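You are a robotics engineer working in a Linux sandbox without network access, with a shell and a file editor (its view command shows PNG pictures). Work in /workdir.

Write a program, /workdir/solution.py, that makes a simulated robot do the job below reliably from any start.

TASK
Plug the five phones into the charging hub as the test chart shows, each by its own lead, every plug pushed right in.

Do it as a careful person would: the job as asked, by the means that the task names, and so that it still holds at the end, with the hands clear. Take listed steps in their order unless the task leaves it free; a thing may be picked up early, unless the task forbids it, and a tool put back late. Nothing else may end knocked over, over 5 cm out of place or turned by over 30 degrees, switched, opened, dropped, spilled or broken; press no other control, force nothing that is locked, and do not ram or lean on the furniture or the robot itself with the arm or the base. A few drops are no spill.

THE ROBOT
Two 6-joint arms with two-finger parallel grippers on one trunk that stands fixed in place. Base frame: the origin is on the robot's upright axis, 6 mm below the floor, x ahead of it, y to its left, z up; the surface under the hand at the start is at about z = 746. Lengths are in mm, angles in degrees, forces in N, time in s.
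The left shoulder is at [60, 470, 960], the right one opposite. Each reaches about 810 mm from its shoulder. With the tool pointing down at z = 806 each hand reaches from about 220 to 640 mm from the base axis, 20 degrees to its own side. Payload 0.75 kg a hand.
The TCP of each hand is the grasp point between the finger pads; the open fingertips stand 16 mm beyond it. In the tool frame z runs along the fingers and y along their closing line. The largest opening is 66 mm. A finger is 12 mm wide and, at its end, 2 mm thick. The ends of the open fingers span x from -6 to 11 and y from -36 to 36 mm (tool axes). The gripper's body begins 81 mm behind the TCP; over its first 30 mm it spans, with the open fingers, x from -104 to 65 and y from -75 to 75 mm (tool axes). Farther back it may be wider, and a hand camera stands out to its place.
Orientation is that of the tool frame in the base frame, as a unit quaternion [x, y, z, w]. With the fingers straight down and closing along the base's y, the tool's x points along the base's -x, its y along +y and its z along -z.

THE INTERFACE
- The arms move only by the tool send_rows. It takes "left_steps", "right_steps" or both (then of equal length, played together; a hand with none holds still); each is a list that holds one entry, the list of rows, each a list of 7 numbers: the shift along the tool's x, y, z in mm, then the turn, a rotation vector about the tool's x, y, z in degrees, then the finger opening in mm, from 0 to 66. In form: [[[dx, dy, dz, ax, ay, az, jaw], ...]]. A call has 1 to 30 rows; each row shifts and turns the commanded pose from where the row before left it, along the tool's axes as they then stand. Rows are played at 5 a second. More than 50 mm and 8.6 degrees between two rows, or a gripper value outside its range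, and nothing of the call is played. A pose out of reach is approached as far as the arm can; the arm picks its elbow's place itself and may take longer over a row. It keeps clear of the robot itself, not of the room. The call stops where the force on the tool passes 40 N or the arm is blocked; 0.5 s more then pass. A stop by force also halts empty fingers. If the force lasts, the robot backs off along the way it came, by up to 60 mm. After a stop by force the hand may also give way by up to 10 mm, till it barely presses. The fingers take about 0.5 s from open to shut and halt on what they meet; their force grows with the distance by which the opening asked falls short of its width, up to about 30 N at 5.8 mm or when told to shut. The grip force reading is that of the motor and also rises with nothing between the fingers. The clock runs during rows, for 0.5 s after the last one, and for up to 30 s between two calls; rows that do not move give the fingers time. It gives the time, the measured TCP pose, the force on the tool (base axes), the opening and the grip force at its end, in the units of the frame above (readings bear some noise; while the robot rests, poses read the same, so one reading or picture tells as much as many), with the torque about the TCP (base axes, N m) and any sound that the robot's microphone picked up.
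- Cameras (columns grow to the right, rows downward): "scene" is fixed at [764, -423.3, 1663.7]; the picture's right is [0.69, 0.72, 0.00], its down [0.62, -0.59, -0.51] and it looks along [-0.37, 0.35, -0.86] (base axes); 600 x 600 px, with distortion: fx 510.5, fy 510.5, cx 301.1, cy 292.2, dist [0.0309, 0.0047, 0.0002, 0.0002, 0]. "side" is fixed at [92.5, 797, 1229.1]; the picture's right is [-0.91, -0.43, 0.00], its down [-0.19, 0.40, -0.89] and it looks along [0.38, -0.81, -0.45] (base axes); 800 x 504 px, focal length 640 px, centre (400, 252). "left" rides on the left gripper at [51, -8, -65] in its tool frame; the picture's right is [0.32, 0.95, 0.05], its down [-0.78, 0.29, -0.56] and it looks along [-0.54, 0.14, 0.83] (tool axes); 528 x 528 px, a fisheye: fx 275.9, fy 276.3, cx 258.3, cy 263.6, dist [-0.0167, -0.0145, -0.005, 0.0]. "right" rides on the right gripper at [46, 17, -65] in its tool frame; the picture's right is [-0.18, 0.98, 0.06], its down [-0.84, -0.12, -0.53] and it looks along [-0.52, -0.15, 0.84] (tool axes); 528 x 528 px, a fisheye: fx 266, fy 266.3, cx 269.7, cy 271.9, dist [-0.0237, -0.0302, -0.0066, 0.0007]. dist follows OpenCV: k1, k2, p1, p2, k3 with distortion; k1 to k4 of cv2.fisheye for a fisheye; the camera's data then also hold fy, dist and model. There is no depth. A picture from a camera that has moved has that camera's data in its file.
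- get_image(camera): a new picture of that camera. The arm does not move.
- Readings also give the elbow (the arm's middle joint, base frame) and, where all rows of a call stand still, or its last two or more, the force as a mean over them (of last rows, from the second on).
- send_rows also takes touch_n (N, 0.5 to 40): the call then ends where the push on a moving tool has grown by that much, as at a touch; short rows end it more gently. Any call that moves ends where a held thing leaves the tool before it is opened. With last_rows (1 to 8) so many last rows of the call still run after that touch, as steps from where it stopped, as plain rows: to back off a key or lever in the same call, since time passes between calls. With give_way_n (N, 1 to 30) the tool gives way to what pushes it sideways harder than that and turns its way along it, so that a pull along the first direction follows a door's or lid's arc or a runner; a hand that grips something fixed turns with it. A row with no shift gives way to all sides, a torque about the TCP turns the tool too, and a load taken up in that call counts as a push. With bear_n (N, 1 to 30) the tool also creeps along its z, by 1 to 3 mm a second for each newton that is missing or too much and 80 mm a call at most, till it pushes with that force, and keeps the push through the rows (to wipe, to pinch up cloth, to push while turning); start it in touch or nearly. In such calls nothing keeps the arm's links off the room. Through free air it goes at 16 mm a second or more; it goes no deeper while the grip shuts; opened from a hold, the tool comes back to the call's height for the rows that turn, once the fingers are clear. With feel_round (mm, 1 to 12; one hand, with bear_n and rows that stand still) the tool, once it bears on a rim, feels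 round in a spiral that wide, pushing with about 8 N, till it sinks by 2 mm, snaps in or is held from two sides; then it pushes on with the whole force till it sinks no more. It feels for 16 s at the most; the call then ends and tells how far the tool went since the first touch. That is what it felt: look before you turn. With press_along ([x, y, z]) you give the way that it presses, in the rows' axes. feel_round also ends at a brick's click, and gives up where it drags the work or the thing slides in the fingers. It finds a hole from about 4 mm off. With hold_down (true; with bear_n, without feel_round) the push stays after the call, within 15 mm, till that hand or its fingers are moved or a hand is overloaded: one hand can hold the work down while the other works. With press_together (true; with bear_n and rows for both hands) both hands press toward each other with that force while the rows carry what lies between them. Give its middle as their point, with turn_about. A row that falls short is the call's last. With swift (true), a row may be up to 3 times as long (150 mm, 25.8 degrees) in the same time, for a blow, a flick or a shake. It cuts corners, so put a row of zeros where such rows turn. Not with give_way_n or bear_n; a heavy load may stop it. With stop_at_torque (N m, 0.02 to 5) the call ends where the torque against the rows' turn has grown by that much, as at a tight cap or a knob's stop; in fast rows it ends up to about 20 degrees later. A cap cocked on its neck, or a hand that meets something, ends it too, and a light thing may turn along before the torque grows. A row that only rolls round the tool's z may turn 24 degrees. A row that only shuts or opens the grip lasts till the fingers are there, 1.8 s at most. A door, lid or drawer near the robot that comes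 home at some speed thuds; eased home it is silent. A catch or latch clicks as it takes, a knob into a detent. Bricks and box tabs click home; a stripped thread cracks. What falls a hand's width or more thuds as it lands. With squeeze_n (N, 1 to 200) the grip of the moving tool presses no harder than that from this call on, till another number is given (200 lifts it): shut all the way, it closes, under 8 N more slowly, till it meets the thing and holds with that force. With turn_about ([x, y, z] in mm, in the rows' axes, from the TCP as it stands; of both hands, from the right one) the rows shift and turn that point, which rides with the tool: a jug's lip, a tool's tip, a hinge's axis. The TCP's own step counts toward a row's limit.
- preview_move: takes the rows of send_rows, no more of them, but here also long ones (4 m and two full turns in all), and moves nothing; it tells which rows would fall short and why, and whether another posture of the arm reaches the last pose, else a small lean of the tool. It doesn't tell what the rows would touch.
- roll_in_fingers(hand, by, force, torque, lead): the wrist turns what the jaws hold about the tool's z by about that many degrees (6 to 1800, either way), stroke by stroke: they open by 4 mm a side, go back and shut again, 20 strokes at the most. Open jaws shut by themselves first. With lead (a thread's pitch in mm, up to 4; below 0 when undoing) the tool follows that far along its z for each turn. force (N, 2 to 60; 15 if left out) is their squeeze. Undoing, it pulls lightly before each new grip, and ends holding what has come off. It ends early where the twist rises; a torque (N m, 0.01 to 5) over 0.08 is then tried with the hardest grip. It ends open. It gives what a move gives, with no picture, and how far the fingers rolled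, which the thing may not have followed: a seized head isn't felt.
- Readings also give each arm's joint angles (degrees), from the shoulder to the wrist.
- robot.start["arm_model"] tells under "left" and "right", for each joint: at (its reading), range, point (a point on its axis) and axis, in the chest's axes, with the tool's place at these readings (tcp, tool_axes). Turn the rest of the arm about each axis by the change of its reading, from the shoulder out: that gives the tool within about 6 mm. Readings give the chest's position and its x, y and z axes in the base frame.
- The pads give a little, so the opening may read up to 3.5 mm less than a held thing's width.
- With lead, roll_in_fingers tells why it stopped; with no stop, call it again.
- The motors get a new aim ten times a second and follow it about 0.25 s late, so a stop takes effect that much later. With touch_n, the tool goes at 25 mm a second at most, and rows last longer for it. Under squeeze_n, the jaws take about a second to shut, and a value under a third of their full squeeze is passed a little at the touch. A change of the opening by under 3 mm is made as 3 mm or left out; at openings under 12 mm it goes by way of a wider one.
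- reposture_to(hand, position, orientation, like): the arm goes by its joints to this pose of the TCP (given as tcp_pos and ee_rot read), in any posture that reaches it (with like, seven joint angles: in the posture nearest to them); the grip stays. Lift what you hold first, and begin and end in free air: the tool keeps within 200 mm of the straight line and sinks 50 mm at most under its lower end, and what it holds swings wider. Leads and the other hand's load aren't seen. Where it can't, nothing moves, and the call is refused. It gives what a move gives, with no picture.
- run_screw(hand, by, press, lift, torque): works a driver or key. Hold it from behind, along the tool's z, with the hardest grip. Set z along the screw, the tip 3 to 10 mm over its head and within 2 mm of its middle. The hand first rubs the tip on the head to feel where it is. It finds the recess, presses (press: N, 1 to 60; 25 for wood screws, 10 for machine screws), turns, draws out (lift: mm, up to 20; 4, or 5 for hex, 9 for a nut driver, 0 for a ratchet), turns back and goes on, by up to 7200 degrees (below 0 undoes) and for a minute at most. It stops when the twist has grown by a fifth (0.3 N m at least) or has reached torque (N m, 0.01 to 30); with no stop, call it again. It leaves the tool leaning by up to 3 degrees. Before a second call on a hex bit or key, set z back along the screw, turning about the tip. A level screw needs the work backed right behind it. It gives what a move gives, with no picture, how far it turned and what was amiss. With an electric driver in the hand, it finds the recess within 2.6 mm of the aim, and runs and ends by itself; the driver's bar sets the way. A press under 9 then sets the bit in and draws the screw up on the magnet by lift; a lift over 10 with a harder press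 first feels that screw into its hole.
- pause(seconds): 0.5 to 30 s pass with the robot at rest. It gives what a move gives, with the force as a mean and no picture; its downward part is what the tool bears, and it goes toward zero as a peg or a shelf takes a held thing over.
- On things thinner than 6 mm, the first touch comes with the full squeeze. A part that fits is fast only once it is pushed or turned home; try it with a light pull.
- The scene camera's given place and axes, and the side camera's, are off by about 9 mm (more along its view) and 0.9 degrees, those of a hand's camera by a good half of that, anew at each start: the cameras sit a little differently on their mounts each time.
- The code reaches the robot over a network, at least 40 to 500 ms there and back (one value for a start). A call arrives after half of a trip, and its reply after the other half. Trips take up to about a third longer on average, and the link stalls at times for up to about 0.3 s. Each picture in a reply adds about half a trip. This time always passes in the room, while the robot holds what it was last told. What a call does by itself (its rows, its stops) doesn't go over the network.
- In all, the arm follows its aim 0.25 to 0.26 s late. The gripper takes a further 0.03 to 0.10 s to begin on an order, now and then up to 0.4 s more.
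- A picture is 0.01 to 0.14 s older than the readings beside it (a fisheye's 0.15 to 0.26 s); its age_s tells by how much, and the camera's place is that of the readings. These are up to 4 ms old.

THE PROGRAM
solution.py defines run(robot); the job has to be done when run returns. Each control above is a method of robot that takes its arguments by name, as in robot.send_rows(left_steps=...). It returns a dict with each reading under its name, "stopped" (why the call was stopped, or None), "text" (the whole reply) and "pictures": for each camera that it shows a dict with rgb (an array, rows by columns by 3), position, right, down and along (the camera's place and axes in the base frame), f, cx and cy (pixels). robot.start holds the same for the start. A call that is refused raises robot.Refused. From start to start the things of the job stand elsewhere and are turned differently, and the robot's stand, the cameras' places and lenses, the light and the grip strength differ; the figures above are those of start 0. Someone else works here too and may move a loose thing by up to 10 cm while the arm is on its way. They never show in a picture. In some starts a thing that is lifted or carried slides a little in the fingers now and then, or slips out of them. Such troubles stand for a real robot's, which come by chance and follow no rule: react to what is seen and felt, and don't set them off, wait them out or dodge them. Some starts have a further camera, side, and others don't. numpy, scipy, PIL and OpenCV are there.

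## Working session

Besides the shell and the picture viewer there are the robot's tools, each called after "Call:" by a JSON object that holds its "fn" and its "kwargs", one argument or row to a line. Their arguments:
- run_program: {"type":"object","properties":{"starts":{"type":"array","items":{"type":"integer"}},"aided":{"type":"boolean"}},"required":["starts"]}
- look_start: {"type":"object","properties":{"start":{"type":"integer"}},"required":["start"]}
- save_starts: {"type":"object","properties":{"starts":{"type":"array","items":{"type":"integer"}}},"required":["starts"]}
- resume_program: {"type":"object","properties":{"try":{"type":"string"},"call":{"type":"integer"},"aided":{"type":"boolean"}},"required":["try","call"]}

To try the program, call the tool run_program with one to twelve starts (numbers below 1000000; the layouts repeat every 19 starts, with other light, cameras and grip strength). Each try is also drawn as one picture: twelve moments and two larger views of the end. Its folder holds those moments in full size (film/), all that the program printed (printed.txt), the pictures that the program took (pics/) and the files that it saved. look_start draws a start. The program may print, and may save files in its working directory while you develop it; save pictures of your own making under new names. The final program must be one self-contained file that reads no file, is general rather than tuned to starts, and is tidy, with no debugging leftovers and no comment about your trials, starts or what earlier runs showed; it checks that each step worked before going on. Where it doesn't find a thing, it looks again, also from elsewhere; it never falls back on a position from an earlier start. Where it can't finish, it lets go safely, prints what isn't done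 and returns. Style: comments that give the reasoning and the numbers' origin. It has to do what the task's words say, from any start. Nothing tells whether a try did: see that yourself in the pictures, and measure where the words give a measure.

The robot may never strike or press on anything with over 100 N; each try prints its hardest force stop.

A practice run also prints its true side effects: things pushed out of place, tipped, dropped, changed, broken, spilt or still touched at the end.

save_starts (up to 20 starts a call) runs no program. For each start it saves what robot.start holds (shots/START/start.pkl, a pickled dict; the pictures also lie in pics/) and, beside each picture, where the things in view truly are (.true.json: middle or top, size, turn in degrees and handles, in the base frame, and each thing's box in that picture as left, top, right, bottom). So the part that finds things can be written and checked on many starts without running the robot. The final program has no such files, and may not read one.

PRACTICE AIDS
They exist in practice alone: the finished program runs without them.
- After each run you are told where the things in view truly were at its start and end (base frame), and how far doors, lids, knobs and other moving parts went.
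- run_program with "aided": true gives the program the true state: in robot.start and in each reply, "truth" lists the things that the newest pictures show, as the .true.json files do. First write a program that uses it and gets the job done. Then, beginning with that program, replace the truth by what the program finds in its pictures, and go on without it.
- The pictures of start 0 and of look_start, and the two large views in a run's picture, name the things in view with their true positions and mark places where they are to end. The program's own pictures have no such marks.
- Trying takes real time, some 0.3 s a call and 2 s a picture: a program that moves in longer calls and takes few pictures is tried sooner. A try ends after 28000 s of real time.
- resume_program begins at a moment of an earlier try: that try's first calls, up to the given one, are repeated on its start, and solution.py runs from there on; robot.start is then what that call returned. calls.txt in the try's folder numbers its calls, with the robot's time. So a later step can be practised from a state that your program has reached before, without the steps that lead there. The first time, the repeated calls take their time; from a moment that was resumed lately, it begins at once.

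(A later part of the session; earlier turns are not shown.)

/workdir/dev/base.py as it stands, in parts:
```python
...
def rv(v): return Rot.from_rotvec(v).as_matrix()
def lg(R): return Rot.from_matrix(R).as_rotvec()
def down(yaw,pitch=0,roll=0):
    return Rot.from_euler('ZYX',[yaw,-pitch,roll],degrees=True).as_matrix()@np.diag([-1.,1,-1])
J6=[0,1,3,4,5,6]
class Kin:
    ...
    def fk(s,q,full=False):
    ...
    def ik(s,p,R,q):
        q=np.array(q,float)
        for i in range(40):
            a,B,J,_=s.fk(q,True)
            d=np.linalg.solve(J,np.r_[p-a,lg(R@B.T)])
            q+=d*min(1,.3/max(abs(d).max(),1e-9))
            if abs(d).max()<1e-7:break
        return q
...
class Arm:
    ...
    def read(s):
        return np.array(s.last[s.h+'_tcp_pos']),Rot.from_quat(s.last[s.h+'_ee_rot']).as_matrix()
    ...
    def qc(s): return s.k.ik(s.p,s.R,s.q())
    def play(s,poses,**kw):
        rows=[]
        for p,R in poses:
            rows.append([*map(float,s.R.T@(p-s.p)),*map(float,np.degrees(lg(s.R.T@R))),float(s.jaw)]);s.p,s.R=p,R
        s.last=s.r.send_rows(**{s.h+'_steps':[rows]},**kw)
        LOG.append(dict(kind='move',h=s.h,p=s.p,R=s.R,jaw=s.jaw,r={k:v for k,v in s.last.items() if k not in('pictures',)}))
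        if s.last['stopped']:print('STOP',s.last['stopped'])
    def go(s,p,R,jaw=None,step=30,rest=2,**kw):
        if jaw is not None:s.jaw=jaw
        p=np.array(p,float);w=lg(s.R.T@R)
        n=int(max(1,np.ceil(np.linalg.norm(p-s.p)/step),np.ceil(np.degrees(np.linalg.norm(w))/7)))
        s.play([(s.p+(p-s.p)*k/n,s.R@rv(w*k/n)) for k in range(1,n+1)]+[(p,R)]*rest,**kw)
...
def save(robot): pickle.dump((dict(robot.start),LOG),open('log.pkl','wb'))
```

```bash
cd /workdir/dev; cat > an3.py <<'E'
from sfm import *
from scipy.optimize import least_squares
for run in sys.argv[1:]:
  st,LOG=pickle.load(open(f'/workdir/runs/{run}/log.pkl','rb'))
  C,P0,H,M,z=pickle.load(open(f'/workdir/runs/{run}/sfm.pkl','rb'))
  P=[e for e in LOG if e['kind']=='pic']
  for h in('left','right'):
    k=Kin(st,h);D=[]
    for i,e in enumerate(P):
        if e['h']!=h:continue
        Hi=H[6*i:6*i+6,6*i:6*i+6]
        if Hi[0,0]==0:continue
        S=np.linalg.inv(Hi)
        if S[0,0]>.2**2:continue
        r=e['r'];p=np.array(r[h+'_tcp_pos']);R=Rot.from_quat(r[h+'_ee_rot']).as_matrix()
        D.append(dict(i=i,tag=e['tag'],p=p,R=R,qr=np.radians(r[h+'_joint angles'])[J6],tc=R.T@(P0[i][0]-p),Rc=R.T@P0[i][1]))
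    tc=np.median([d['tc'] for d in D],0);Rc=Rot.from_matrix([d['Rc'] for d in D]).mean().as_matrix()
    print(run,h,'tc',tc.round(2),np.std([d['tc'] for d in D],0).round(2))
    for d in D:
        R=P0[d['i']][1]@Rc.T;p=P0[d['i']][0]-R@tc;d['q']=k.ik(p,R,d['qr'])
        _,_,J,Pt=k.fk(d['q'],True);A=J[3:].T
        ms=[(.8,(Pt[1]+Pt[2])/2*.6+.4*Pt[2],1),(.75,Pt[3],2),(.9,Pt[4]+(p-Pt[4])*.42,4)]
        d['g']=np.array([sum(m*9.81e-3*np.cross(c-Pt[j],[0,0,-1])@A[j] for m,c,l in ms if l>=j) for j in range(6)])
    def res(x,D,mode):
        o=[]
        for d in D:
            q=d['q']+x[:6]*.01
            if 'g' in mode:q=q+x[12:18]*.01*d['g']
            if 's' in mode:q=q+x[25:31]*.01*(d['q']-k.q0)
            if 'l' in mode:q=q+x[31:37]*.01*np.tanh(d['g']/.05)
            p,R=k.fk(q);t=p+R@(tc+x[6:9]*3);R=R@rv(x[9:12]*.01)@Rc
            o0=np.array([400,0,z]);B=rv(x[18:21]*.01*([1,1,1] if 'b' in mode else [0,0,1]));t=o0+B@(t-o0)*(1+x[24]*.01)+x[21:24]*5;R=B@R
            tt,RR=C[d['i']];g=Rc.T@(np.array([0,0,12])-tc)
            o.append(np.r_[tt+RR@g-t-R@g,np.degrees(lg(RR@R.T))*3])
        return np.array(o)
    D1=[d for d in D if d['tag'][0]!='j']
    for mode in('','g','gl','gs','gb','glsb'):
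        s=least_squares(lambda x:np.r_[res(x,D1,mode).ravel(),x*.05],np.zeros(37),max_nfev=8)
        r=res(s.x,D1,mode);print(mode,r.std(0).round(2))
        if mode in('gl','glsb'):print('   off',s.x[:6].round(2),'he',(s.x[6:9]*3).round(1),s.x[9:12].round(2),'g',s.x[12:18].round(2),'base',s.x[18:25].round(2),'sc',s.x[25:31].round(2),'lash',s.x[31:].round(2))
    if h=='left' and run==sys.argv[1]:
        D2=[d for d in D if d['tag'][0]=='j'];r=res(s.x,D2,mode)
        for j in range(6):
            print(j,[ (round(float(np.degrees(d['q'][j])),2),round(float(np.degrees(np.linalg.solve(k.fk(d['q'],True)[2],np.r_[x[:3],np.radians(x[3:]/3)]))[j]),2)) for d,x in zip(D2,r) if d['tag']=='j%d'%j])
E
time python3 an3.py 003_start3 003_start2 003_start5
```

```text
003_start3 left tc [ 52.94 -10.55 -62.71] [0.18 0.2  0.18]
 [2.39 1.51 0.91 0.44 0.61 1.66]
g [2.28 1.39 0.69 0.41 0.74 1.67]
gl [2.25 1.33 0.7  0.54 0.69 1.65]
   off [ 0.25 -1.79  1.51  1.87 -4.32  3.4 ] he [-4.4 -1.3 -5.5] [ 0.39  0.31 -3.25] g [-0.    0.18 -0.23 -7.46 -4.98 -0.  ] base [-0.   -0.   -0.45 -0.37  0.83 -2.43  0.7 ] sc [ 0. -0. -0. -0.  0.  0.] lash [-0.   -1.8   1.52  0.94  0.06  0.  ]
gs [1.9  1.06 0.42 0.5  0.71 0.66]
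gb [2.28 1.39 0.7  0.41 0.74 1.67]
glsb [1.89 1.03 0.39 0.51 0.68 0.7 ]
   off [ 0.43  0.78 -0.23  1.98 -4.81  3.37] he [-4.6 -1.2 -4.5] [-0.11  0.39 -3.24] g [ 0.   -0.01  0.15 -2.54 -0.93  0.  ] base [-0.2   0.01 -0.04 -1.3   1.22 -0.79  2.35] sc [-3.16 -0.64  0.24  1.3   2.17 -0.39] lash [-0.    0.78 -0.19  0.48  0.11  0.  ]
0 [(63.45, -0.22), (63.76, -0.23), (63.34, -0.24), (62.43, -0.26), (61.29, -0.28), (60.6, -0.22), (60.24, -0.26), (60.84, -0.22), (61.95, -0.21)]
1 [(39.6, 0.22), (40.23, 0.22), (40.22, 0.24), (39.61, 0.21), (38.31, 0.26), (37.72, 0.26), (37.25, 0.26), (37.2, 0.31), (37.98, 0.31)]
2 [(86.06, -0.51), (86.29, -0.48), (86.34, -0.56), (85.5, -0.48), (84.53, -0.52), (84.28, -0.48), (84.27, -0.56), (84.34, -0.51), (85.22, -0.6)]
3 [(-4.48, 0.07), (-4.05, 0.15), (-4.65, 0.15), (-5.65, 0.1), (-6.84, 0.06), (-7.22, 0.03), (-8.09, 0.1), (-7.24, 0.18), (-6.16, 0.14)]
4 [(55.89, 0.51), (56.37, 0.46), (56.13, 0.49), (54.59, 0.61), (53.96, 0.53), (53.72, 0.52), (52.5, 0.58), (53.64, 0.53), (54.57, 0.52)]
5 [(69.28, -0.4), (70.19, -0.45), (69.5, -0.36), (69.2, -0.4), (67.52, -0.37), (67.08, -0.26), (66.7, -0.38), (67.11, -0.45), (68.1, -0.43)]
003_start3 right tc [ 56.07  10.34 -66.28] [0.21 0.16 0.85]
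 [0.28 0.24 0.67 0.25 0.4  0.25]
g [0.3  0.2  0.56 0.24 0.39 0.27]
gl [0.28 0.2  0.56 0.24 0.39 0.27]
   off [-1.37  0.52 -0.86  4.65 -1.61  1.08] he [ 4.7  0.7 -1.8] [0.13 0.18 1.09] g [ 0.   -0.1   0.38  0.1   1.37 -0.  ] base [-0.    0.   -1.57  0.02  0.3   0.18  0.91] sc [-0. -0.  0.  0. -0.  0.] lash [ 0.    0.51 -0.85 -0.04 -0.17  0.  ]
gs [0.25 0.21 0.49 0.2  0.34 0.19]
gb [0.27 0.17 0.45 0.19 0.36 0.22]
glsb [0.25 0.19 0.38 0.18 0.3  0.18]
   off [-1.28 -1.01 -0.24  4.45 -0.76  1.19] he [ 4.8  0.7 -2.1] [0.2  0.13 1.2 ] g [ 0.    0.26 -0.09 -0.57  0.25 -0.  ] base [ 0.3   0.04 -1.5   0.02  0.35 -0.27  0.7 ] sc [ 0.19 -1.12  0.21 -0.44 -0.28 -0.03] lash [ 0.   -1.02 -0.24 -0.05 -0.13  0.  ]
003_start2 left tc [ 42.71 -11.12 -62.39] [0.16 0.16 0.16]
 [0.25 0.31 0.6  0.33 0.48 0.3 ]
g [0.27 0.27 0.57 0.27 0.41 0.3 ]
gl [0.27 0.27 0.58 0.27 0.41 0.3 ]
   off [-1.22 -0.19 -0.19  7.72  1.   -0.4 ] he [ 2.2  3.9 -0.7] [-0.27 -0.24  0.17] g [-0.   -0.05  0.25 -0.66 -1.02 -0.  ] base [-0.    0.    0.06  1.11  0.19 -0.55 -0.98] sc [-0.  0.  0.  0.  0. -0.] lash [ 0.   -0.2  -0.19  0.04 -0.09  0.  ]
gs [0.27 0.26 0.55 0.27 0.4  0.19]
gb [0.2  0.18 0.17 0.23 0.31 0.27]
glsb [0.18 0.17 0.16 0.22 0.3  0.15]
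   off [-1.15 -0.07  0.14  7.45  1.11 -0.32] he [ 2.3  3.7 -0.4] [-0.54 -0.3   0.11] g [-0.   -0.03  0.    0.42 -0.23  0.  ] base [-0.62  0.03  0.15  1.07 -0.   -0.02 -0.79] sc [-0.38  0.1  -0.04  0.59  0.22  0.01] lash [ 0.   -0.07  0.14  0.03 -0.04  0.  ]
003_start2 right tc [ 46.68  17.41 -63.65] [0.19 0.2  0.28]
 [0.77 0.32 1.17 0.24 1.04 0.24]
g [0.76 0.27 1.11 0.31 0.88 0.23]
gl [0.72 0.29 1.12 0.35 0.84 0.25]
   off [-0.18  0.99 -0.85  0.43 -3.4  -1.37] he [-5.3 -2.9  1.6] [-1.07 -0.22 -1.32] g [ 0.   -0.19  0.38 -3.07  2.79 -0.  ] base [ 0.   -0.   -1.12 -1.82 -1.1   0.5  -1.13] sc [-0. -0.  0. -0.  0. -0.] lash [ 0.    0.98 -0.85  0.52 -0.11  0.  ]
gs [0.78 0.34 0.84 0.26 0.66 0.26]
gb [0.76 0.28 1.07 0.33 0.88 0.25]
glsb [0.68 0.35 0.82 0.29 0.63 0.26]
   off [-0.09 -2.08 -0.96  0.43 -2.63 -1.28] he [-5.7 -3.1 -0.2] [-1.27 -0.06 -1.23] g [ 0.    0.53  0.17 -3.22 -0.01  0.  ] base [-0.37  0.08 -0.98 -2.05 -1.44 -0.87 -1.46] sc [ 0.19 -2.73  0.49  0.32 -0.86 -0.05] lash [-0.   -2.08 -0.95  0.54 -0.17  0.  ]
003_start5 left tc [ 50.83 -14.24 -66.39] [0.16 0.18 0.21]
 [0.55 0.22 0.57 0.15 0.27 0.14]
g [0.54 0.18 0.51 0.18 0.23 0.17]
gl [0.54 0.18 0.51 0.18 0.22 0.18]
   off [-0.6  -0.54  0.77 -1.85  3.58 -0.98] he [-0.9 -0.3 -4. ] [-1.78 -0.12  1.02] g [ 0.    0.08 -0.2   0.1  -0.97  0.  ] base [-0.    0.    0.88  0.62 -1.24 -0.11 -1.73] sc [ 0. -0.  0. -0. -0.  0.] lash [-0.   -0.54  0.77 -0.04  0.09  0.  ]
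gs [0.46 0.18 0.41 0.15 0.24 0.13]
gb [0.53 0.18 0.27 0.16 0.18 0.11]
glsb [0.46 0.15 0.26 0.14 0.18 0.11]
   off [-0.72  0.1   0.08 -1.64  3.63 -1.04] he [-0.9 -0.3 -3.4] [-1.71 -0.1   1.07] g [-0.   -0.12  0.14  0.18 -0.05 -0.  ] base [ 0.38  0.03  0.86  0.53 -0.94  0.04 -2.03] sc [0.2  1.13 0.59 0.07 0.6  0.04] lash [-0.    0.1   0.08 -0.01  0.07  0.  ]
003_start5 right tc [ 52.47   8.11 -67.64] [0.25 0.26 0.78]
 [0.53 0.59 1.19 0.44 0.65 0.13]
g [0.49 0.53 1.16 0.48 0.59 0.18]
gl [0.48 0.53 1.16 0.48 0.59 0.18]
   off [ 0.79  0.84 -0.87  0.52 -2.25 -1.97] he [  4.2  -2.1 -10.9] [-1.49  0.13 -1.81] g [ 0.   -0.14  0.46  0.14  1.32 -0.  ] base [ 0.   -0.    1.08 -0.27 -0.86  0.64 -1.7 ] sc [ 0.  0.  0.  0. -0. -0.] lash [ 0.    0.84 -0.87  0.03 -0.05  0.  ]
gs [0.58 0.53 0.99 0.4  0.52 0.19]
gb [0.49 0.47 1.12 0.48 0.58 0.22]
glsb [0.55 0.48 0.98 0.42 0.5  0.19]
   off [ 0.77  0.94 -3.25  0.67 -2.18 -1.94] he [  3.7  -2.  -11.5] [-1.51  0.36 -1.79] g [-0.   -0.13  1.46  1.   -0.54 -0.  ] base [-0.29 -0.07  1.12 -0.54 -1.3   0.41 -1.87] sc [-0.21  0.32  1.09  0.52 -0.35 -0.07] lash [-0.    0.94 -3.25  0.02 -0.07  0.  ]
real	0m38.958s
user	0m38.576s
sys	0m0.275s
```

```bash
cd /workdir; cat dev/base.py > solution.py; cat >> solution.py <<'E'
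def qbest(A):
    qr=np.radians(A.last[A.h+'_joint angles'])[J6];p,R=A.read()
    a,B,J,_=A.k.fk(qr,True)
    W=np.r_[[1/.05]*3,[1/.0008]*3]
    return qr+np.linalg.lstsq(np.vstack([J*W[:,None],np.eye(6)/.0008]),np.r_[np.r_[p-a,lg(R@B.T)]*W,np.zeros(6)],rcond=None)[0]
def run(robot):
    rng=np.random.default_rng(1)
    L=Arm(robot,'left');Rr=Arm(robot,'right')
    L.go([330,400,1000],down(0))
    A=Rr
    try:
        p=np.array([400,-50,900.]);R=down(0,30)
        A.go(p,R)
        A.last=robot.reposture_to(hand=A.h,position=list(p),orientation=list(Rot.from_matrix(R).as_quat()))
        print('repost',A.last['time_s'],A.read()[0]-p,[l for l in A.last['text'].split('\n') if not l.startswith(('time_s','left_','right_','chest'))])
        q=A.qc()
        for sg in(1,-1,1,-1):
            A.play([A.k.fk(q+sg*np.radians(3)*min(1,k/5-1)) for k in range(1,13)]);print('band',np.degrees(A.qc()-qbest(A)).round(2),A.last[A.h+'_mean force'],A.last[A.h+'_torque'])
        for k in range(-10,12):
            A.play([A.k.fk(q+np.radians(k*.25))]*2);print('ramp',np.degrees(A.qc()-qbest(A)).round(2),A.last[A.h+'_wrist_force'],A.last[A.h+'_torque'])
        d=np.radians([.35,.8,.9,.3,.45,.45])
        for name,per,a0,a1,n in(('p1',1,2,0,28),('p1b',1,4,0,28),('p2',2,2,.3,28),('p1s',1,3,.5,12),('p2s',2,1.6,.6,12)):
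            E=[];Q=[]
            for k in range(8):
                pp=p+rng.uniform(-2,2,3);qq=A.k.ik(pp,R,q)
                A.play([A.k.fk(qq+d*[1,1,-1,1,1,1]*(a0+(a1-a0)*i/n)*(-1)**(i//per)) for i in range(n)]+[(pp,R)]*2)
                E.append(A.read()[0]-pp);Q.append(np.degrees(qq-qbest(A)))
            print(name,np.mean(E,0).round(2),np.std(E,0).round(2),np.mean(Q,0).round(2),np.std(Q,0).round(3))
    finally: save(robot)
E
```

```text
(no output)
```

Call:
{"fn": "run_program", "kwargs": {
  "starts": [0,3]
}}

```text
start 0: the program crashed; ended at 8 s after 4 calls; force stops 0; side effects: none; picture: runs/004_start0/film.png
truly, at the start (base frame, mm): red test lead middle [470.0, 300.0, 749.0]; wide red plug middle [592.0, 390.0, 750.0], turned -76.0 degrees; slim red plug middle [546.0, 339.0, 750.0], turned -24.0 degrees; white test lead middle [299.0, 282.0, 751.0]; wide white plug middle [404.0, 209.0, 750.0], turned -137.0 degrees; slim white plug middle [379.0, 200.0, 750.0], turned -152.0 degrees; blue test lead middle [403.0, -213.0, 749.0]; wide blue plug middle [539.0, -276.0, 750.0], turned -122.0 degrees; slim blue plug middle [429.0, -325.0, 750.0], turned -165.0 degrees; yellow test lead middle [343.0, 326.0, 749.0]; wide yellow plug middle [398.0, 385.0, 750.0], turned -91.0 degrees; slim yellow plug middle [464.0, 407.0, 750.0], turned -70.0 degrees; grey test lead middle [608.0, -371.0, 748.0]; wide grey plug middle [648.0, -277.0, 750.0], turned -62.0 degrees; slim grey plug middle [724.0, -282.0, 750.0], turned -41.0 degrees; purple phone middle [578.0, -120.0, 813.0], turned -84.0 degrees
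truly, at the end (base frame, mm): red test lead middle [470.0, 300.0, 749.0]; wide red plug middle [592.0, 390.0, 750.0], turned -76.0 degrees; slim red plug middle [546.0, 339.0, 750.0], turned -24.0 degrees; white test lead middle [299.0, 282.0, 751.0]; wide white plug middle [404.0, 209.0, 750.0], turned -137.0 degrees; slim white plug middle [379.0, 200.0, 750.0], turned -152.0 degrees; blue test lead middle [403.0, -213.0, 749.0]; wide blue plug middle [539.0, -276.0, 750.0], turned -122.0 degrees; slim blue plug middle [429.0, -325.0, 750.0], turned -165.0 degrees; yellow test lead middle [343.0, 326.0, 749.0]; wide yellow plug middle [398.0, 385.0, 750.0], turned -91.0 degrees; slim yellow plug middle [464.0, 407.0, 750.0], turned -70.0 degrees; grey test lead middle [608.0, -371.0, 748.0]; wide grey plug middle [648.0, -277.0, 750.0], turned -62.0 degrees; slim grey plug middle [724.0, -282.0, 750.0], turned -41.0 degrees; green phone middle [570.0, -40.0, 813.0], turned -84.0 degrees
repost 6.8 [-0.4 -2.9 -5.8] []
Traceback (most recent call last):
  File "solution.py", line 76, in run
    A.play([A.k.fk(q+sg*np.radians(3)*min(1,k/5-1)) for k in range(1,13)]);print('band',np.degrees(A.qc()-qbest(A)).round(2),A.last[A.h+'_mean force'],A.last[A.h+'_torque'])
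    ~~~~~~^^^^^^^^^^^^^^^^^^^^^^^^^^^^^^^^^^^^^^^^^^^^^^^^^^^^^^^^^^^^^^^^
  File "solution.py", line 46, in play
    s.last=s.r.send_rows(**{s.h+'_steps':[rows]},**kw)
           ~~~~~~~~~~~~~^^^^^^^^^^^^^^^^^^^^^^^^^^^^^^
Refused: row 1 steps farther than a row can; nothing moved

start 3: the program crashed; ended at 7 s after 4 calls; force stops 0; side effects: none; picture: runs/004_start3/film.png
truly, at the start (base frame, mm): red test lead middle [396.0, 341.0, 747.0]; wide red plug middle [514.0, 393.0, 749.0], turned -62.0 degrees; slim red plug middle [492.0, 363.0, 747.0], turned -117.0 degrees; white test lead middle [339.0, 108.0, 746.0]; wide white plug middle [356.0, 235.0, 748.0], turned -16.0 degrees; slim white plug middle [429.0, 206.0, 747.0], turned -32.0 degrees; blue test lead middle [272.0, -235.0, 746.0]; wide blue plug middle [423.0, -219.0, 748.0], turned -75.0 degrees; slim blue plug middle [347.0, -239.0, 747.0], turned -72.0 degrees; yellow test lead middle [290.0, 521.0, 747.0]; wide yellow plug middle [407.0, 474.0, 748.0], turned -93.0 degrees; slim yellow plug middle [366.0, 431.0, 747.0], turned -154.0 degrees; grey test lead middle [440.0, -349.0, 746.0]; wide grey plug middle [554.0, -266.0, 748.0], turned -54.0 degrees; slim grey plug middle [563.0, -385.0, 747.0], turned -101.0 degrees; purple phone middle [511.0, -99.0, 808.0], turned -87.0 degrees
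truly, at the end (base frame, mm): red test lead middle [396.0, 341.0, 747.0]; wide red plug middle [514.0, 393.0, 749.0], turned -62.0 degrees; slim red plug middle [492.0, 363.0, 747.0], turned -117.0 degrees; white test lead middle [339.0, 108.0, 746.0]; wide white plug middle [356.0, 235.0, 748.0], turned -16.0 degrees; slim white plug middle [429.0, 206.0, 747.0], turned -32.0 degrees; blue test lead middle [272.0, -235.0, 746.0]; wide blue plug middle [423.0, -219.0, 748.0], turned -75.0 degrees; slim blue plug middle [347.0, -239.0, 747.0], turned -72.0 degrees; yellow test lead middle [290.0, 521.0, 747.0]; wide yellow plug middle [407.0, 474.0, 748.0], turned -93.0 degrees; slim yellow plug middle [366.0, 431.0, 747.0], turned -154.0 degrees; grey test lead middle [440.0, -349.0, 746.0]; wide grey plug middle [554.0, -266.0, 748.0], turned -54.0 degrees; slim grey plug middle [563.0, -385.0, 747.0], turned -101.0 degrees; green phone middle [507.0, -20.0, 808.0], turned -87.0 degrees
repost 5.9 [ 0.  -0.4 -4.6] []
Traceback (most recent call last):
  File "solution.py", line 76, in run
    A.play([A.k.fk(q+sg*np.radians(3)*min(1,k/5-1)) for k in range(1,13)]);print('band',np.degrees(A.qc()-qbest(A)).round(2),A.last[A.h+'_mean force'],A.last[A.h+'_torque'])
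    ~~~~~~^^^^^^^^^^^^^^^^^^^^^^^^^^^^^^^^^^^^^^^^^^^^^^^^^^^^^^^^^^^^^^^^
  File "solution.py", line 46, in play
    s.last=s.r.send_rows(**{s.h+'_steps':[rows]},**kw)
           ~~~~~~~~~~~~~^^^^^^^^^^^^^^^^^^^^^^^^^^^^^^
Refused: row 1 steps farther than a row can; nothing moved
```

```bash
cd /workdir; head -27 runs/004_start0/printed.txt; head -6 runs/004_start3/printed.txt
```

```text
repost 6.8 [-0.4 -2.9 -5.8] []
Traceback (most recent call last):
  File "solution.py", line 76, in run
    A.play([A.k.fk(q+sg*np.radians(3)*min(1,k/5-1)) for k in range(1,13)]);print('band',np.degrees(A.qc()-qbest(A)).round(2),A.last[A.h+'_mean force'],A.last[A.h+'_torque'])
    ~~~~~~^^^^^^^^^^^^^^^^^^^^^^^^^^^^^^^^^^^^^^^^^^^^^^^^^^^^^^^^^^^^^^^^
  File "solution.py", line 46, in play
    s.last=s.r.send_rows(**{s.h+'_steps':[rows]},**kw)
           ~~~~~~~~~~~~~^^^^^^^^^^^^^^^^^^^^^^^^^^^^^^
Refused: row 1 steps farther than a row can; nothing moved
repost 5.9 [ 0.  -0.4 -4.6] []
Traceback (most recent call last):
```

```bash
cd /workdir; python3 - <<'E'
s=open('solution.py').read()
s=s.replace("np.radians(3)*min(1,k/5-1)","np.radians(2.5)*min(1,k/5-1)").replace("('p1b',1,4,0,28)","('p1b',1,1.6,.6,28)").replace("('p1s',1,3,.5,12)","('p1s',1,1.7,.6,12)").replace("[1,1,-1,1,1,1]","[1,1,-1,1,1,-1]")
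s=s.replace("def run(robot):\n","def run(robot):\n    sys.stdout=open('out.txt','w',buffering=1)\n")
open('solution.py','w').write(s)
E
```

```text
(no output)
```

Call:
{"fn": "run_program", "kwargs": {
  "starts": [0,3],
  "aided": true
}}

```text
start 0: the program crashed; ended at 49 s after 30 calls; force stops 0; side effects: none; picture: runs/005_start0/film.png
truly, at the start (base frame, mm): red test lead middle [470.0, 300.0, 749.0]; wide red plug middle [592.0, 390.0, 750.0], turned -76.0 degrees; slim red plug middle [546.0, 339.0, 750.0], turned -24.0 degrees; white test lead middle [299.0, 282.0, 751.0]; wide white plug middle [404.0, 209.0, 750.0], turned -137.0 degrees; slim white plug middle [379.0, 200.0, 750.0], turned -152.0 degrees; blue test lead middle [403.0, -213.0, 749.0]; wide blue plug middle [539.0, -276.0, 750.0], turned -122.0 degrees; slim blue plug middle [429.0, -325.0, 750.0], turned -165.0 degrees; yellow test lead middle [343.0, 326.0, 749.0]; wide yellow plug middle [398.0, 385.0, 750.0], turned -91.0 degrees; slim yellow plug middle [464.0, 407.0, 750.0], turned -70.0 degrees; grey test lead middle [608.0, -371.0, 748.0]; wide grey plug middle [648.0, -277.0, 750.0], turned -62.0 degrees; slim grey plug middle [724.0, -282.0, 750.0], turned -41.0 degrees; purple phone middle [578.0, -120.0, 813.0], turned -84.0 degrees
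truly, at the end (base frame, mm): red test lead middle [470.0, 300.0, 749.0]; wide red plug middle [592.0, 390.0, 750.0], turned -76.0 degrees; slim red plug middle [546.0, 339.0, 750.0], turned -24.0 degrees; white test lead middle [299.0, 282.0, 751.0]; wide white plug middle [404.0, 209.0, 750.0], turned -137.0 degrees; slim white plug middle [379.0, 200.0, 750.0], turned -152.0 degrees; blue test lead middle [403.0, -213.0, 749.0]; wide blue plug middle [539.0, -276.0, 750.0], turned -122.0 degrees; slim blue plug middle [429.0, -325.0, 750.0], turned -165.0 degrees; yellow test lead middle [343.0, 326.0, 749.0]; wide yellow plug middle [398.0, 385.0, 750.0], turned -91.0 degrees; slim yellow plug middle [464.0, 407.0, 750.0], turned -70.0 degrees; grey test lead middle [608.0, -371.0, 748.0]; wide grey plug middle [648.0, -277.0, 750.0], turned -62.0 degrees; slim grey plug middle [724.0, -282.0, 750.0], turned -41.0 degrees; green phone middle [570.0, -40.0, 813.0], turned -84.0 degrees
Traceback (most recent call last):
  File "solution.py", line 85, in run
    A.play([A.k.fk(qq+d*[1,1,-1,1,1,-1]*(a0+(a1-a0)*i/n)*(-1)**(i//per)) for i in range(n)]+[(pp,R)]*2)
    ~~~~~~^^^^^^^^^^^^^^^^^^^^^^^^^^^^^^^^^^^^^^^^^^^^^^^^^^^^^^^^^^^^^^^^^^^^^^^^^^^^^^^^^^^^^^^^^^^^^
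  File "solution.py", line 46, in play
    s.last=s.r.send_rows(**{s.h+'_steps':[rows]},**kw)
           ~~~~~~~~~~~~~^^^^^^^^^^^^^^^^^^^^^^^^^^^^^^
Refused: row 1 steps farther than a row can; nothing moved

start 3: the program crashed; ended at 51 s after 30 calls; force stops 0; side effects: none; picture: runs/005_start3/film.png
truly, at the start (base frame, mm): red test lead middle [396.0, 341.0, 747.0]; wide red plug middle [514.0, 393.0, 749.0], turned -62.0 degrees; slim red plug middle [492.0, 363.0, 747.0], turned -117.0 degrees; white test lead middle [339.0, 108.0, 746.0]; wide white plug middle [356.0, 235.0, 748.0], turned -16.0 degrees; slim white plug middle [429.0, 206.0, 747.0], turned -32.0 degrees; blue test lead middle [272.0, -235.0, 746.0]; wide blue plug middle [423.0, -219.0, 748.0], turned -75.0 degrees; slim blue plug middle [347.0, -239.0, 747.0], turned -72.0 degrees; yellow test lead middle [290.0, 521.0, 747.0]; wide yellow plug middle [407.0, 474.0, 748.0], turned -93.0 degrees; slim yellow plug middle [366.0, 431.0, 747.0], turned -154.0 degrees; grey test lead middle [440.0, -349.0, 746.0]; wide grey plug middle [554.0, -266.0, 748.0], turned -54.0 degrees; slim grey plug middle [563.0, -385.0, 747.0], turned -101.0 degrees; purple phone middle [511.0, -99.0, 808.0], turned -87.0 degrees
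truly, at the end (base frame, mm): red test lead middle [396.0, 341.0, 747.0]; wide red plug middle [514.0, 393.0, 749.0], turned -62.0 degrees; slim red plug middle [492.0, 363.0, 747.0], turned -117.0 degrees; white test lead middle [339.0, 108.0, 746.0]; wide white plug middle [356.0, 235.0, 748.0], turned -16.0 degrees; slim white plug middle [429.0, 206.0, 747.0], turned -32.0 degrees; blue test lead middle [272.0, -235.0, 746.0]; wide blue plug middle [423.0, -219.0, 748.0], turned -75.0 degrees; slim blue plug middle [347.0, -239.0, 747.0], turned -72.0 degrees; yellow test lead middle [290.0, 521.0, 747.0]; wide yellow plug middle [407.0, 474.0, 748.0], turned -93.0 degrees; slim yellow plug middle [366.0, 431.0, 747.0], turned -154.0 degrees; grey test lead middle [440.0, -349.0, 746.0]; wide grey plug middle [554.0, -266.0, 748.0], turned -54.0 degrees; slim grey plug middle [563.0, -385.0, 747.0], turned -101.0 degrees; green phone middle [507.0, -20.0, 808.0], turned -87.0 degrees
Traceback (most recent call last):
  File "solution.py", line 85, in run
    A.play([A.k.fk(qq+d*[1,1,-1,1,1,-1]*(a0+(a1-a0)*i/n)*(-1)**(i//per)) for i in range(n)]+[(pp,R)]*2)
    ~~~~~~^^^^^^^^^^^^^^^^^^^^^^^^^^^^^^^^^^^^^^^^^^^^^^^^^^^^^^^^^^^^^^^^^^^^^^^^^^^^^^^^^^^^^^^^^^^^^
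  File "solution.py", line 46, in play
    s.last=s.r.send_rows(**{s.h+'_steps':[rows]},**kw)
           ~~~~~~~~~~~~~^^^^^^^^^^^^^^^^^^^^^^^^^^^^^^
Refused: row 1 steps farther than a row can; nothing moved
```

```bash
cd /workdir; cat runs/005_start0/out.txt; grep -v ramp runs/005_start3/out.txt
```

```text
repost 6.8 [-0.4 -2.9 -5.8] []
band [ 0.43 -0.38 -0.3  -0.14  0.19  0.33] [0.53, 0.0, 1.16] [-0.02, -0.02, 0.04]
band [-0.17 -1.91 -1.17 -0.47  0.08 -0.26] [-0.15, -0.04, -1.93] [0.02, 0.07, -0.06]
band [ 0.35 -0.61 -0.25 -0.01 -0.1   0.12] [-0.16, -0.51, 0.87] [0.03, -0.05, 0.01]
band [-0.38 -2.03 -1.03 -0.38 -0.28 -0.39] [-0.03, 0.14, -1.97] [-0.01, 0.07, -0.07]
ramp [-0.38 -2.03 -1.03 -0.38 -0.28 -0.39] [-0.5, 0.3, -2.1] [0.02, 0.06, -0.03]
ramp [-0.11 -1.78 -0.8  -0.22  0.18 -0.14] [1.6, 1.3, -2.2] [0.04, -0.02, -0.01]
ramp [ 0.12 -1.53 -0.53 -0.07  0.42  0.13] [0.3, 2.3, -1.3] [-0.01, -0.03, 0.03]
ramp [ 0.32 -1.28 -0.33 -0.09 -0.09  0.17] [0.6, 1.2, 0.6] [-0.04, 0.06, 0.02]
ramp [ 0.46 -1.02 -0.04 -0.13 -0.08  0.38] [-0.4, -0.2, 0.1] [-0.03, -0.04, 0.06]
ramp [ 0.46 -0.76  0.04 -0.37 -0.18  0.27] [0.7, -1.0, 0.7] [0.0, 0.01, -0.03]
ramp [ 0.35 -0.74  0.18 -0.02 -0.08 -0.01] [1.9, -0.6, 2.3] [-0.01, -0.05, -0.02]
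ramp [ 0.46 -0.74  0.07 -0.39 -0.08  0.29] [0.2, -1.0, 1.8] [0.0, -0.03, 0.03]
ramp [ 0.26 -0.66 -0.24 -0.13  0.08  0.1 ] [-0.4, -1.5, 0.8] [-0.01, 0.01, 0.05]
ramp [ 0.34 -0.59 -0.08  0.1   0.17  0.04] [0.2, 0.8, 1.0] [-0.02, 0.04, 0.0]
ramp [ 0.49 -0.54  0.09 -0.23  0.09  0.22] [0.5, -0.6, 1.9] [0.02, -0.05, 0.05]
ramp [ 0.47 -0.59  0.2  -0.11 -0.14  0.33] [0.1, 1.5, 1.3] [-0.09, -0.01, 0.04]
ramp [ 0.55 -0.46 -0.04 -0.34 -0.01  0.4 ] [0.1, -0.6, 0.9] [0.01, 0.01, 0.0]
ramp [ 0.47 -0.61  0.2  -0.16 -0.24  0.37] [0.0, -0.4, 1.1] [-0.02, -0.01, 0.06]
ramp [ 0.41 -0.53  0.15  0.07 -0.3   0.31] [0.8, -0.4, 1.6] [-0.02, -0.05, 0.08]
ramp [ 0.41 -0.57  0.1  -0.28 -0.08  0.31] [0.6, -0.8, 0.1] [0.0, -0.01, 0.06]
ramp [ 0.32 -0.59  0.13 -0.05 -0.13  0.4 ] [0.5, 0.1, 2.0] [-0.02, -0.03, 0.03]
ramp [ 0.36 -0.66 -0.02  0.16 -0.02  0.39] [-0.5, -0.5, 0.4] [-0.01, -0.04, 0.05]
ramp [ 0.41 -0.6  -0.23  0.02  0.26  0.13] [-0.5, -0.3, 1.0] [0.04, 0.02, 0.03]
ramp [ 0.28 -0.65 -0.02  0.11 -0.15  0.28] [-0.1, -0.6, 1.6] [-0.02, -0.05, 0.05]
ramp [ 0.36 -0.68 -0.2   0.08  0.1   0.08] [0.6, -1.5, 1.6] [-0.01, 0.03, 0.06]
ramp [ 0.39 -0.5  -0.2  -0.1   0.16  0.16] [0.7, -0.1, 1.8] [-0.08, 0.01, 0.02]
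repost 5.9 [ 0.  -0.4 -4.6] []
band [ 0.08 -0.44 -0.07 -0.02  0.1   0.11] [0.64, 0.59, 1.51] [-0.05, -0.03, 0.1]
band [-0.26 -1.94 -1.16 -0.12 -0.21 -0.35] [0.29, 0.35, -1.9] [0.0, 0.05, -0.07]
band [ 0.01 -0.4  -0.15  0.13 -0.01 -0.  ] [0.78, 0.55, 1.28] [0.02, 0.0, 0.09]
band [-0.08 -2.   -1.13 -0.37 -0.22  0.01] [-0.37, -0.31, -2.24] [-0.01, 0.01, -0.09]
```

```bash
cd /workdir; python3 - <<'E'
s=open('solution.py').read()
s=s.replace("[1,1,-1,1,1,-1]","[1,1,1,1,1,-1]").replace("d=np.radians([.35,.8,.9,.3,.45,.45])","d=np.radians([.35,.75,.6,.25,.3,.35])")
s=s.replace("for k in range(-10,12):","for k in range(-10,1,2):").replace("for sg in(1,-1,1,-1):","for sg in(1,-1):")
s=s.replace("E.append(A.read()[0]-pp);","E.append(A.read()[0]-pp);print('   ',E[-1].round(1),np.degrees(qq-qbest(A)).round(2));")
open('solution.py','w').write(s)
E
```

```text
(no output)
```

Call:
{"fn": "run_program", "kwargs": {
  "starts": [0],
  "aided": true
}}

```text
start 0: the program ran to its end; ended at 247 s after 51 calls; force stops 0; side effects: none; picture: runs/006_start0/film.png
truly, at the start (base frame, mm): red test lead middle [470.0, 300.0, 749.0]; wide red plug middle [592.0, 390.0, 750.0], turned -76.0 degrees; slim red plug middle [546.0, 339.0, 750.0], turned -24.0 degrees; white test lead middle [299.0, 282.0, 751.0]; wide white plug middle [404.0, 209.0, 750.0], turned -137.0 degrees; slim white plug middle [379.0, 200.0, 750.0], turned -152.0 degrees; blue test lead middle [403.0, -213.0, 749.0]; wide blue plug middle [539.0, -276.0, 750.0], turned -122.0 degrees; slim blue plug middle [429.0, -325.0, 750.0], turned -165.0 degrees; yellow test lead middle [343.0, 326.0, 749.0]; wide yellow plug middle [398.0, 385.0, 750.0], turned -91.0 degrees; slim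 yellow plug middle [464.0, 407.0, 750.0], turned -70.0 degrees; grey test lead middle [608.0, -371.0, 748.0]; wide grey plug middle [648.0, -277.0, 750.0], turned -62.0 degrees; slim grey plug middle [724.0, -282.0, 750.0], turned -41.0 degrees; purple phone middle [578.0, -120.0, 813.0], turned -84.0 degrees
truly, at the end (base frame, mm): red test lead middle [470.0, 300.0, 749.0]; wide red plug middle [592.0, 390.0, 750.0], turned -76.0 degrees; slim red plug middle [546.0, 339.0, 750.0], turned -24.0 degrees; white test lead middle [299.0, 282.0, 751.0]; wide white plug middle [404.0, 209.0, 750.0], turned -137.0 degrees; slim white plug middle [379.0, 200.0, 750.0], turned -152.0 degrees; blue test lead middle [403.0, -213.0, 749.0]; wide blue plug middle [539.0, -276.0, 750.0], turned -122.0 degrees; slim blue plug middle [429.0, -325.0, 750.0], turned -165.0 degrees; yellow test lead middle [343.0, 326.0, 749.0]; wide yellow plug middle [398.0, 385.0, 750.0], turned -91.0 degrees; slim yellow plug middle [464.0, 407.0, 750.0], turned -70.0 degrees; grey test lead middle [608.0, -371.0, 748.0]; wide grey plug middle [648.0, -277.0, 750.0], turned -62.0 degrees; slim grey plug middle [724.0, -282.0, 750.0], turned -41.0 degrees; green phone middle [570.0, -40.0, 813.0], turned -84.0 degrees
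```

```bash
cd /workdir; grep -v ramp runs/006_start0/out.txt
```

```text
repost 6.8 [-0.4 -2.9 -5.8] []
band [ 0.45 -0.39 -0.3  -0.09  0.22  0.43] [0.52, 0.04, 1.23] [-0.05, -0.01, 0.03]
band [-0.16 -1.91 -1.23 -0.54  0.11 -0.2 ] [-0.04, 0.14, -1.89] [0.02, 0.07, -0.06]
    [ -2.8  -4.9 -17.2] [ 0.03 -1.49 -0.51 -0.27 -0.32  0.18]
    [ -2.5  -4.2 -13.9] [ 0.01 -1.13 -0.54 -0.15 -0.21 -0.11]
    [ -2.9  -3.2 -14.8] [ 0.04 -1.2  -0.54 -0.47  0.07  0.21]
    [ -2.7  -3.3 -13.9] [ 0.02 -1.26 -0.23 -0.5  -0.39  0.31]
    [ -2.   -3.1 -14.6] [ 0.02 -1.35 -0.32 -0.19 -0.09  0.03]
    [ -1.5  -2.7 -14.5] [ 0.1  -1.54  0.1  -0.51 -0.42  0.17]
    [ -2.9  -1.5 -15.5] [-0.11 -1.57 -0.07 -0.37 -0.16  0.1 ]
    [ -2.6  -2.6 -15. ] [-0.07 -1.35 -0.4  -0.15 -0.02 -0.2 ]
p1 [ -2.5   -3.21 -14.92] [0.46 0.95 0.99] [ 0.   -1.36 -0.31 -0.33 -0.19  0.08] [0.06  0.148 0.22  0.145 0.165 0.16 ]
    [ -2.8  -1.1 -15.4] [-0.11 -1.51 -0.14 -0.36  0.05  0.14]
    [ -3.4  -2.6 -16. ] [-0.06 -1.46 -0.31 -0.5  -0.15  0.18]
    [ -2.7  -0.9 -11.4] [-0.14 -1.17 -0.01 -0.31 -0.22  0.16]
    [ -3.4  -2.1 -12.2] [-0.15 -1.17 -0.08 -0.44 -0.51  0.07]
    [ -2.9  -0.7 -15.2] [-0.14 -1.62  0.07 -0.4  -0.13  0.14]
    [ -2.8  -0.6 -15.9] [-0.1  -1.66  0.03 -0.5   0.01 -0.1 ]
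    [ -3.1  -0.5 -15.2] [-0.19 -1.59 -0.   -0.29 -0.07  0.06]
    [ -3.2  -1.5 -13.8] [-0.18 -1.39 -0.07 -0.28 -0.33  0.03]
p1b [ -3.04  -1.25 -14.38] [0.26 0.72 1.63] [-0.13 -1.45 -0.06 -0.39 -0.17  0.09] [0.04  0.179 0.113 0.083 0.173 0.086]
    [ -3.1  -1.9 -15.4] [-0.14 -1.54 -0.12 -0.27 -0.24 -0.09]
    [ -2.4  -2.6 -16.8] [-0.01 -1.7  -0.07 -0.41 -0.27  0.02]
    [ -3.3   0.1 -15.2] [-0.24 -1.56 -0.1  -0.19  0.16  0.16]
    [ -2.8  -2.2 -15.7] [-0.06 -1.57 -0.06 -0.45 -0.3   0.15]
    [ -3.7  -1.8 -15.5] [-0.17 -1.5  -0.18 -0.4  -0.22 -0.07]
    [ -2.6  -2.7 -14.2] [-0.02 -1.44  0.   -0.5  -0.52  0.37]
    [ -3.1  -2.4 -14.8] [-0.09 -1.5  -0.02 -0.44 -0.48  0.14]
    [ -2.6  -1.2 -16.4] [-0.11 -1.76  0.07 -0.31 -0.17  0.08]
p2 [ -2.94  -1.84 -15.51] [0.39 0.85 0.77] [-0.11 -1.57 -0.06 -0.37 -0.25  0.09] [0.074 0.101 0.073 0.099 0.195 0.137]
    [ -2.5  -2.6 -16.3] [ 0.01 -1.62 -0.08 -0.47 -0.25  0.26]
    [ -2.9  -1.  -17.1] [-0.11 -1.83  0.11 -0.48 -0.19  0.23]
    [ -3.4  -1.6 -13.2] [-0.2  -1.33 -0.05 -0.3  -0.45 -0.04]
    [ -3.3  -1.9 -16.2] [-0.14 -1.67 -0.01 -0.38 -0.34  0.02]
    [ -3.3   0.8 -15.8] [-0.28 -1.86  0.37 -0.38 -0.25  0.13]
    [ -2.2  -2.6 -17.4] [ 0.02 -1.72 -0.17 -0.32 -0.05 -0.02]
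    [ -3.8  -0.4 -16.1] [-0.23 -1.66 -0.   -0.42 -0.09  0.03]
    [ -3.6  -1.8 -17.2] [-0.13 -1.71 -0.11 -0.48 -0.2  -0.1 ]
p1s [ -3.12  -1.39 -16.16] [0.53 1.09 1.23] [-0.13 -1.68  0.01 -0.41 -0.23  0.06] [0.099 0.152 0.156 0.068 0.121 0.122]
    [ -2.6  -0.5 -12.7] [-0.18 -1.48  0.3  -0.35 -0.48  0.07]
    [ -2.1  -0.7 -13.7] [-0.13 -1.53  0.15 -0.2  -0.23 -0.08]
    [ -2.    0.1 -14.8] [-0.1  -1.69  0.24 -0.34 -0.04  0.2 ]
    [ -2.3  -0.9 -15. ] [-0.1  -1.67  0.2  -0.33 -0.25  0.01]
    [ -2.7  -0.5 -15.6] [-0.17 -1.8   0.31 -0.36 -0.37 -0.03]
    [ -1.9  -0.9 -15.2] [-0.05 -1.73  0.28 -0.42 -0.3   0.15]
    [ -2.5   0.3 -14.9] [-0.15 -1.64  0.13 -0.32  0.07  0.09]
    [ -0.6   1.6 -14.7] [-0.1  -1.94  0.63 -0.14  0.06  0.2 ]
p2s [ -2.08  -0.19 -14.59] [0.63 0.8  0.86] [-0.12 -1.68  0.28 -0.31 -0.19  0.08] [0.041 0.138 0.146 0.085 0.188 0.098]
```

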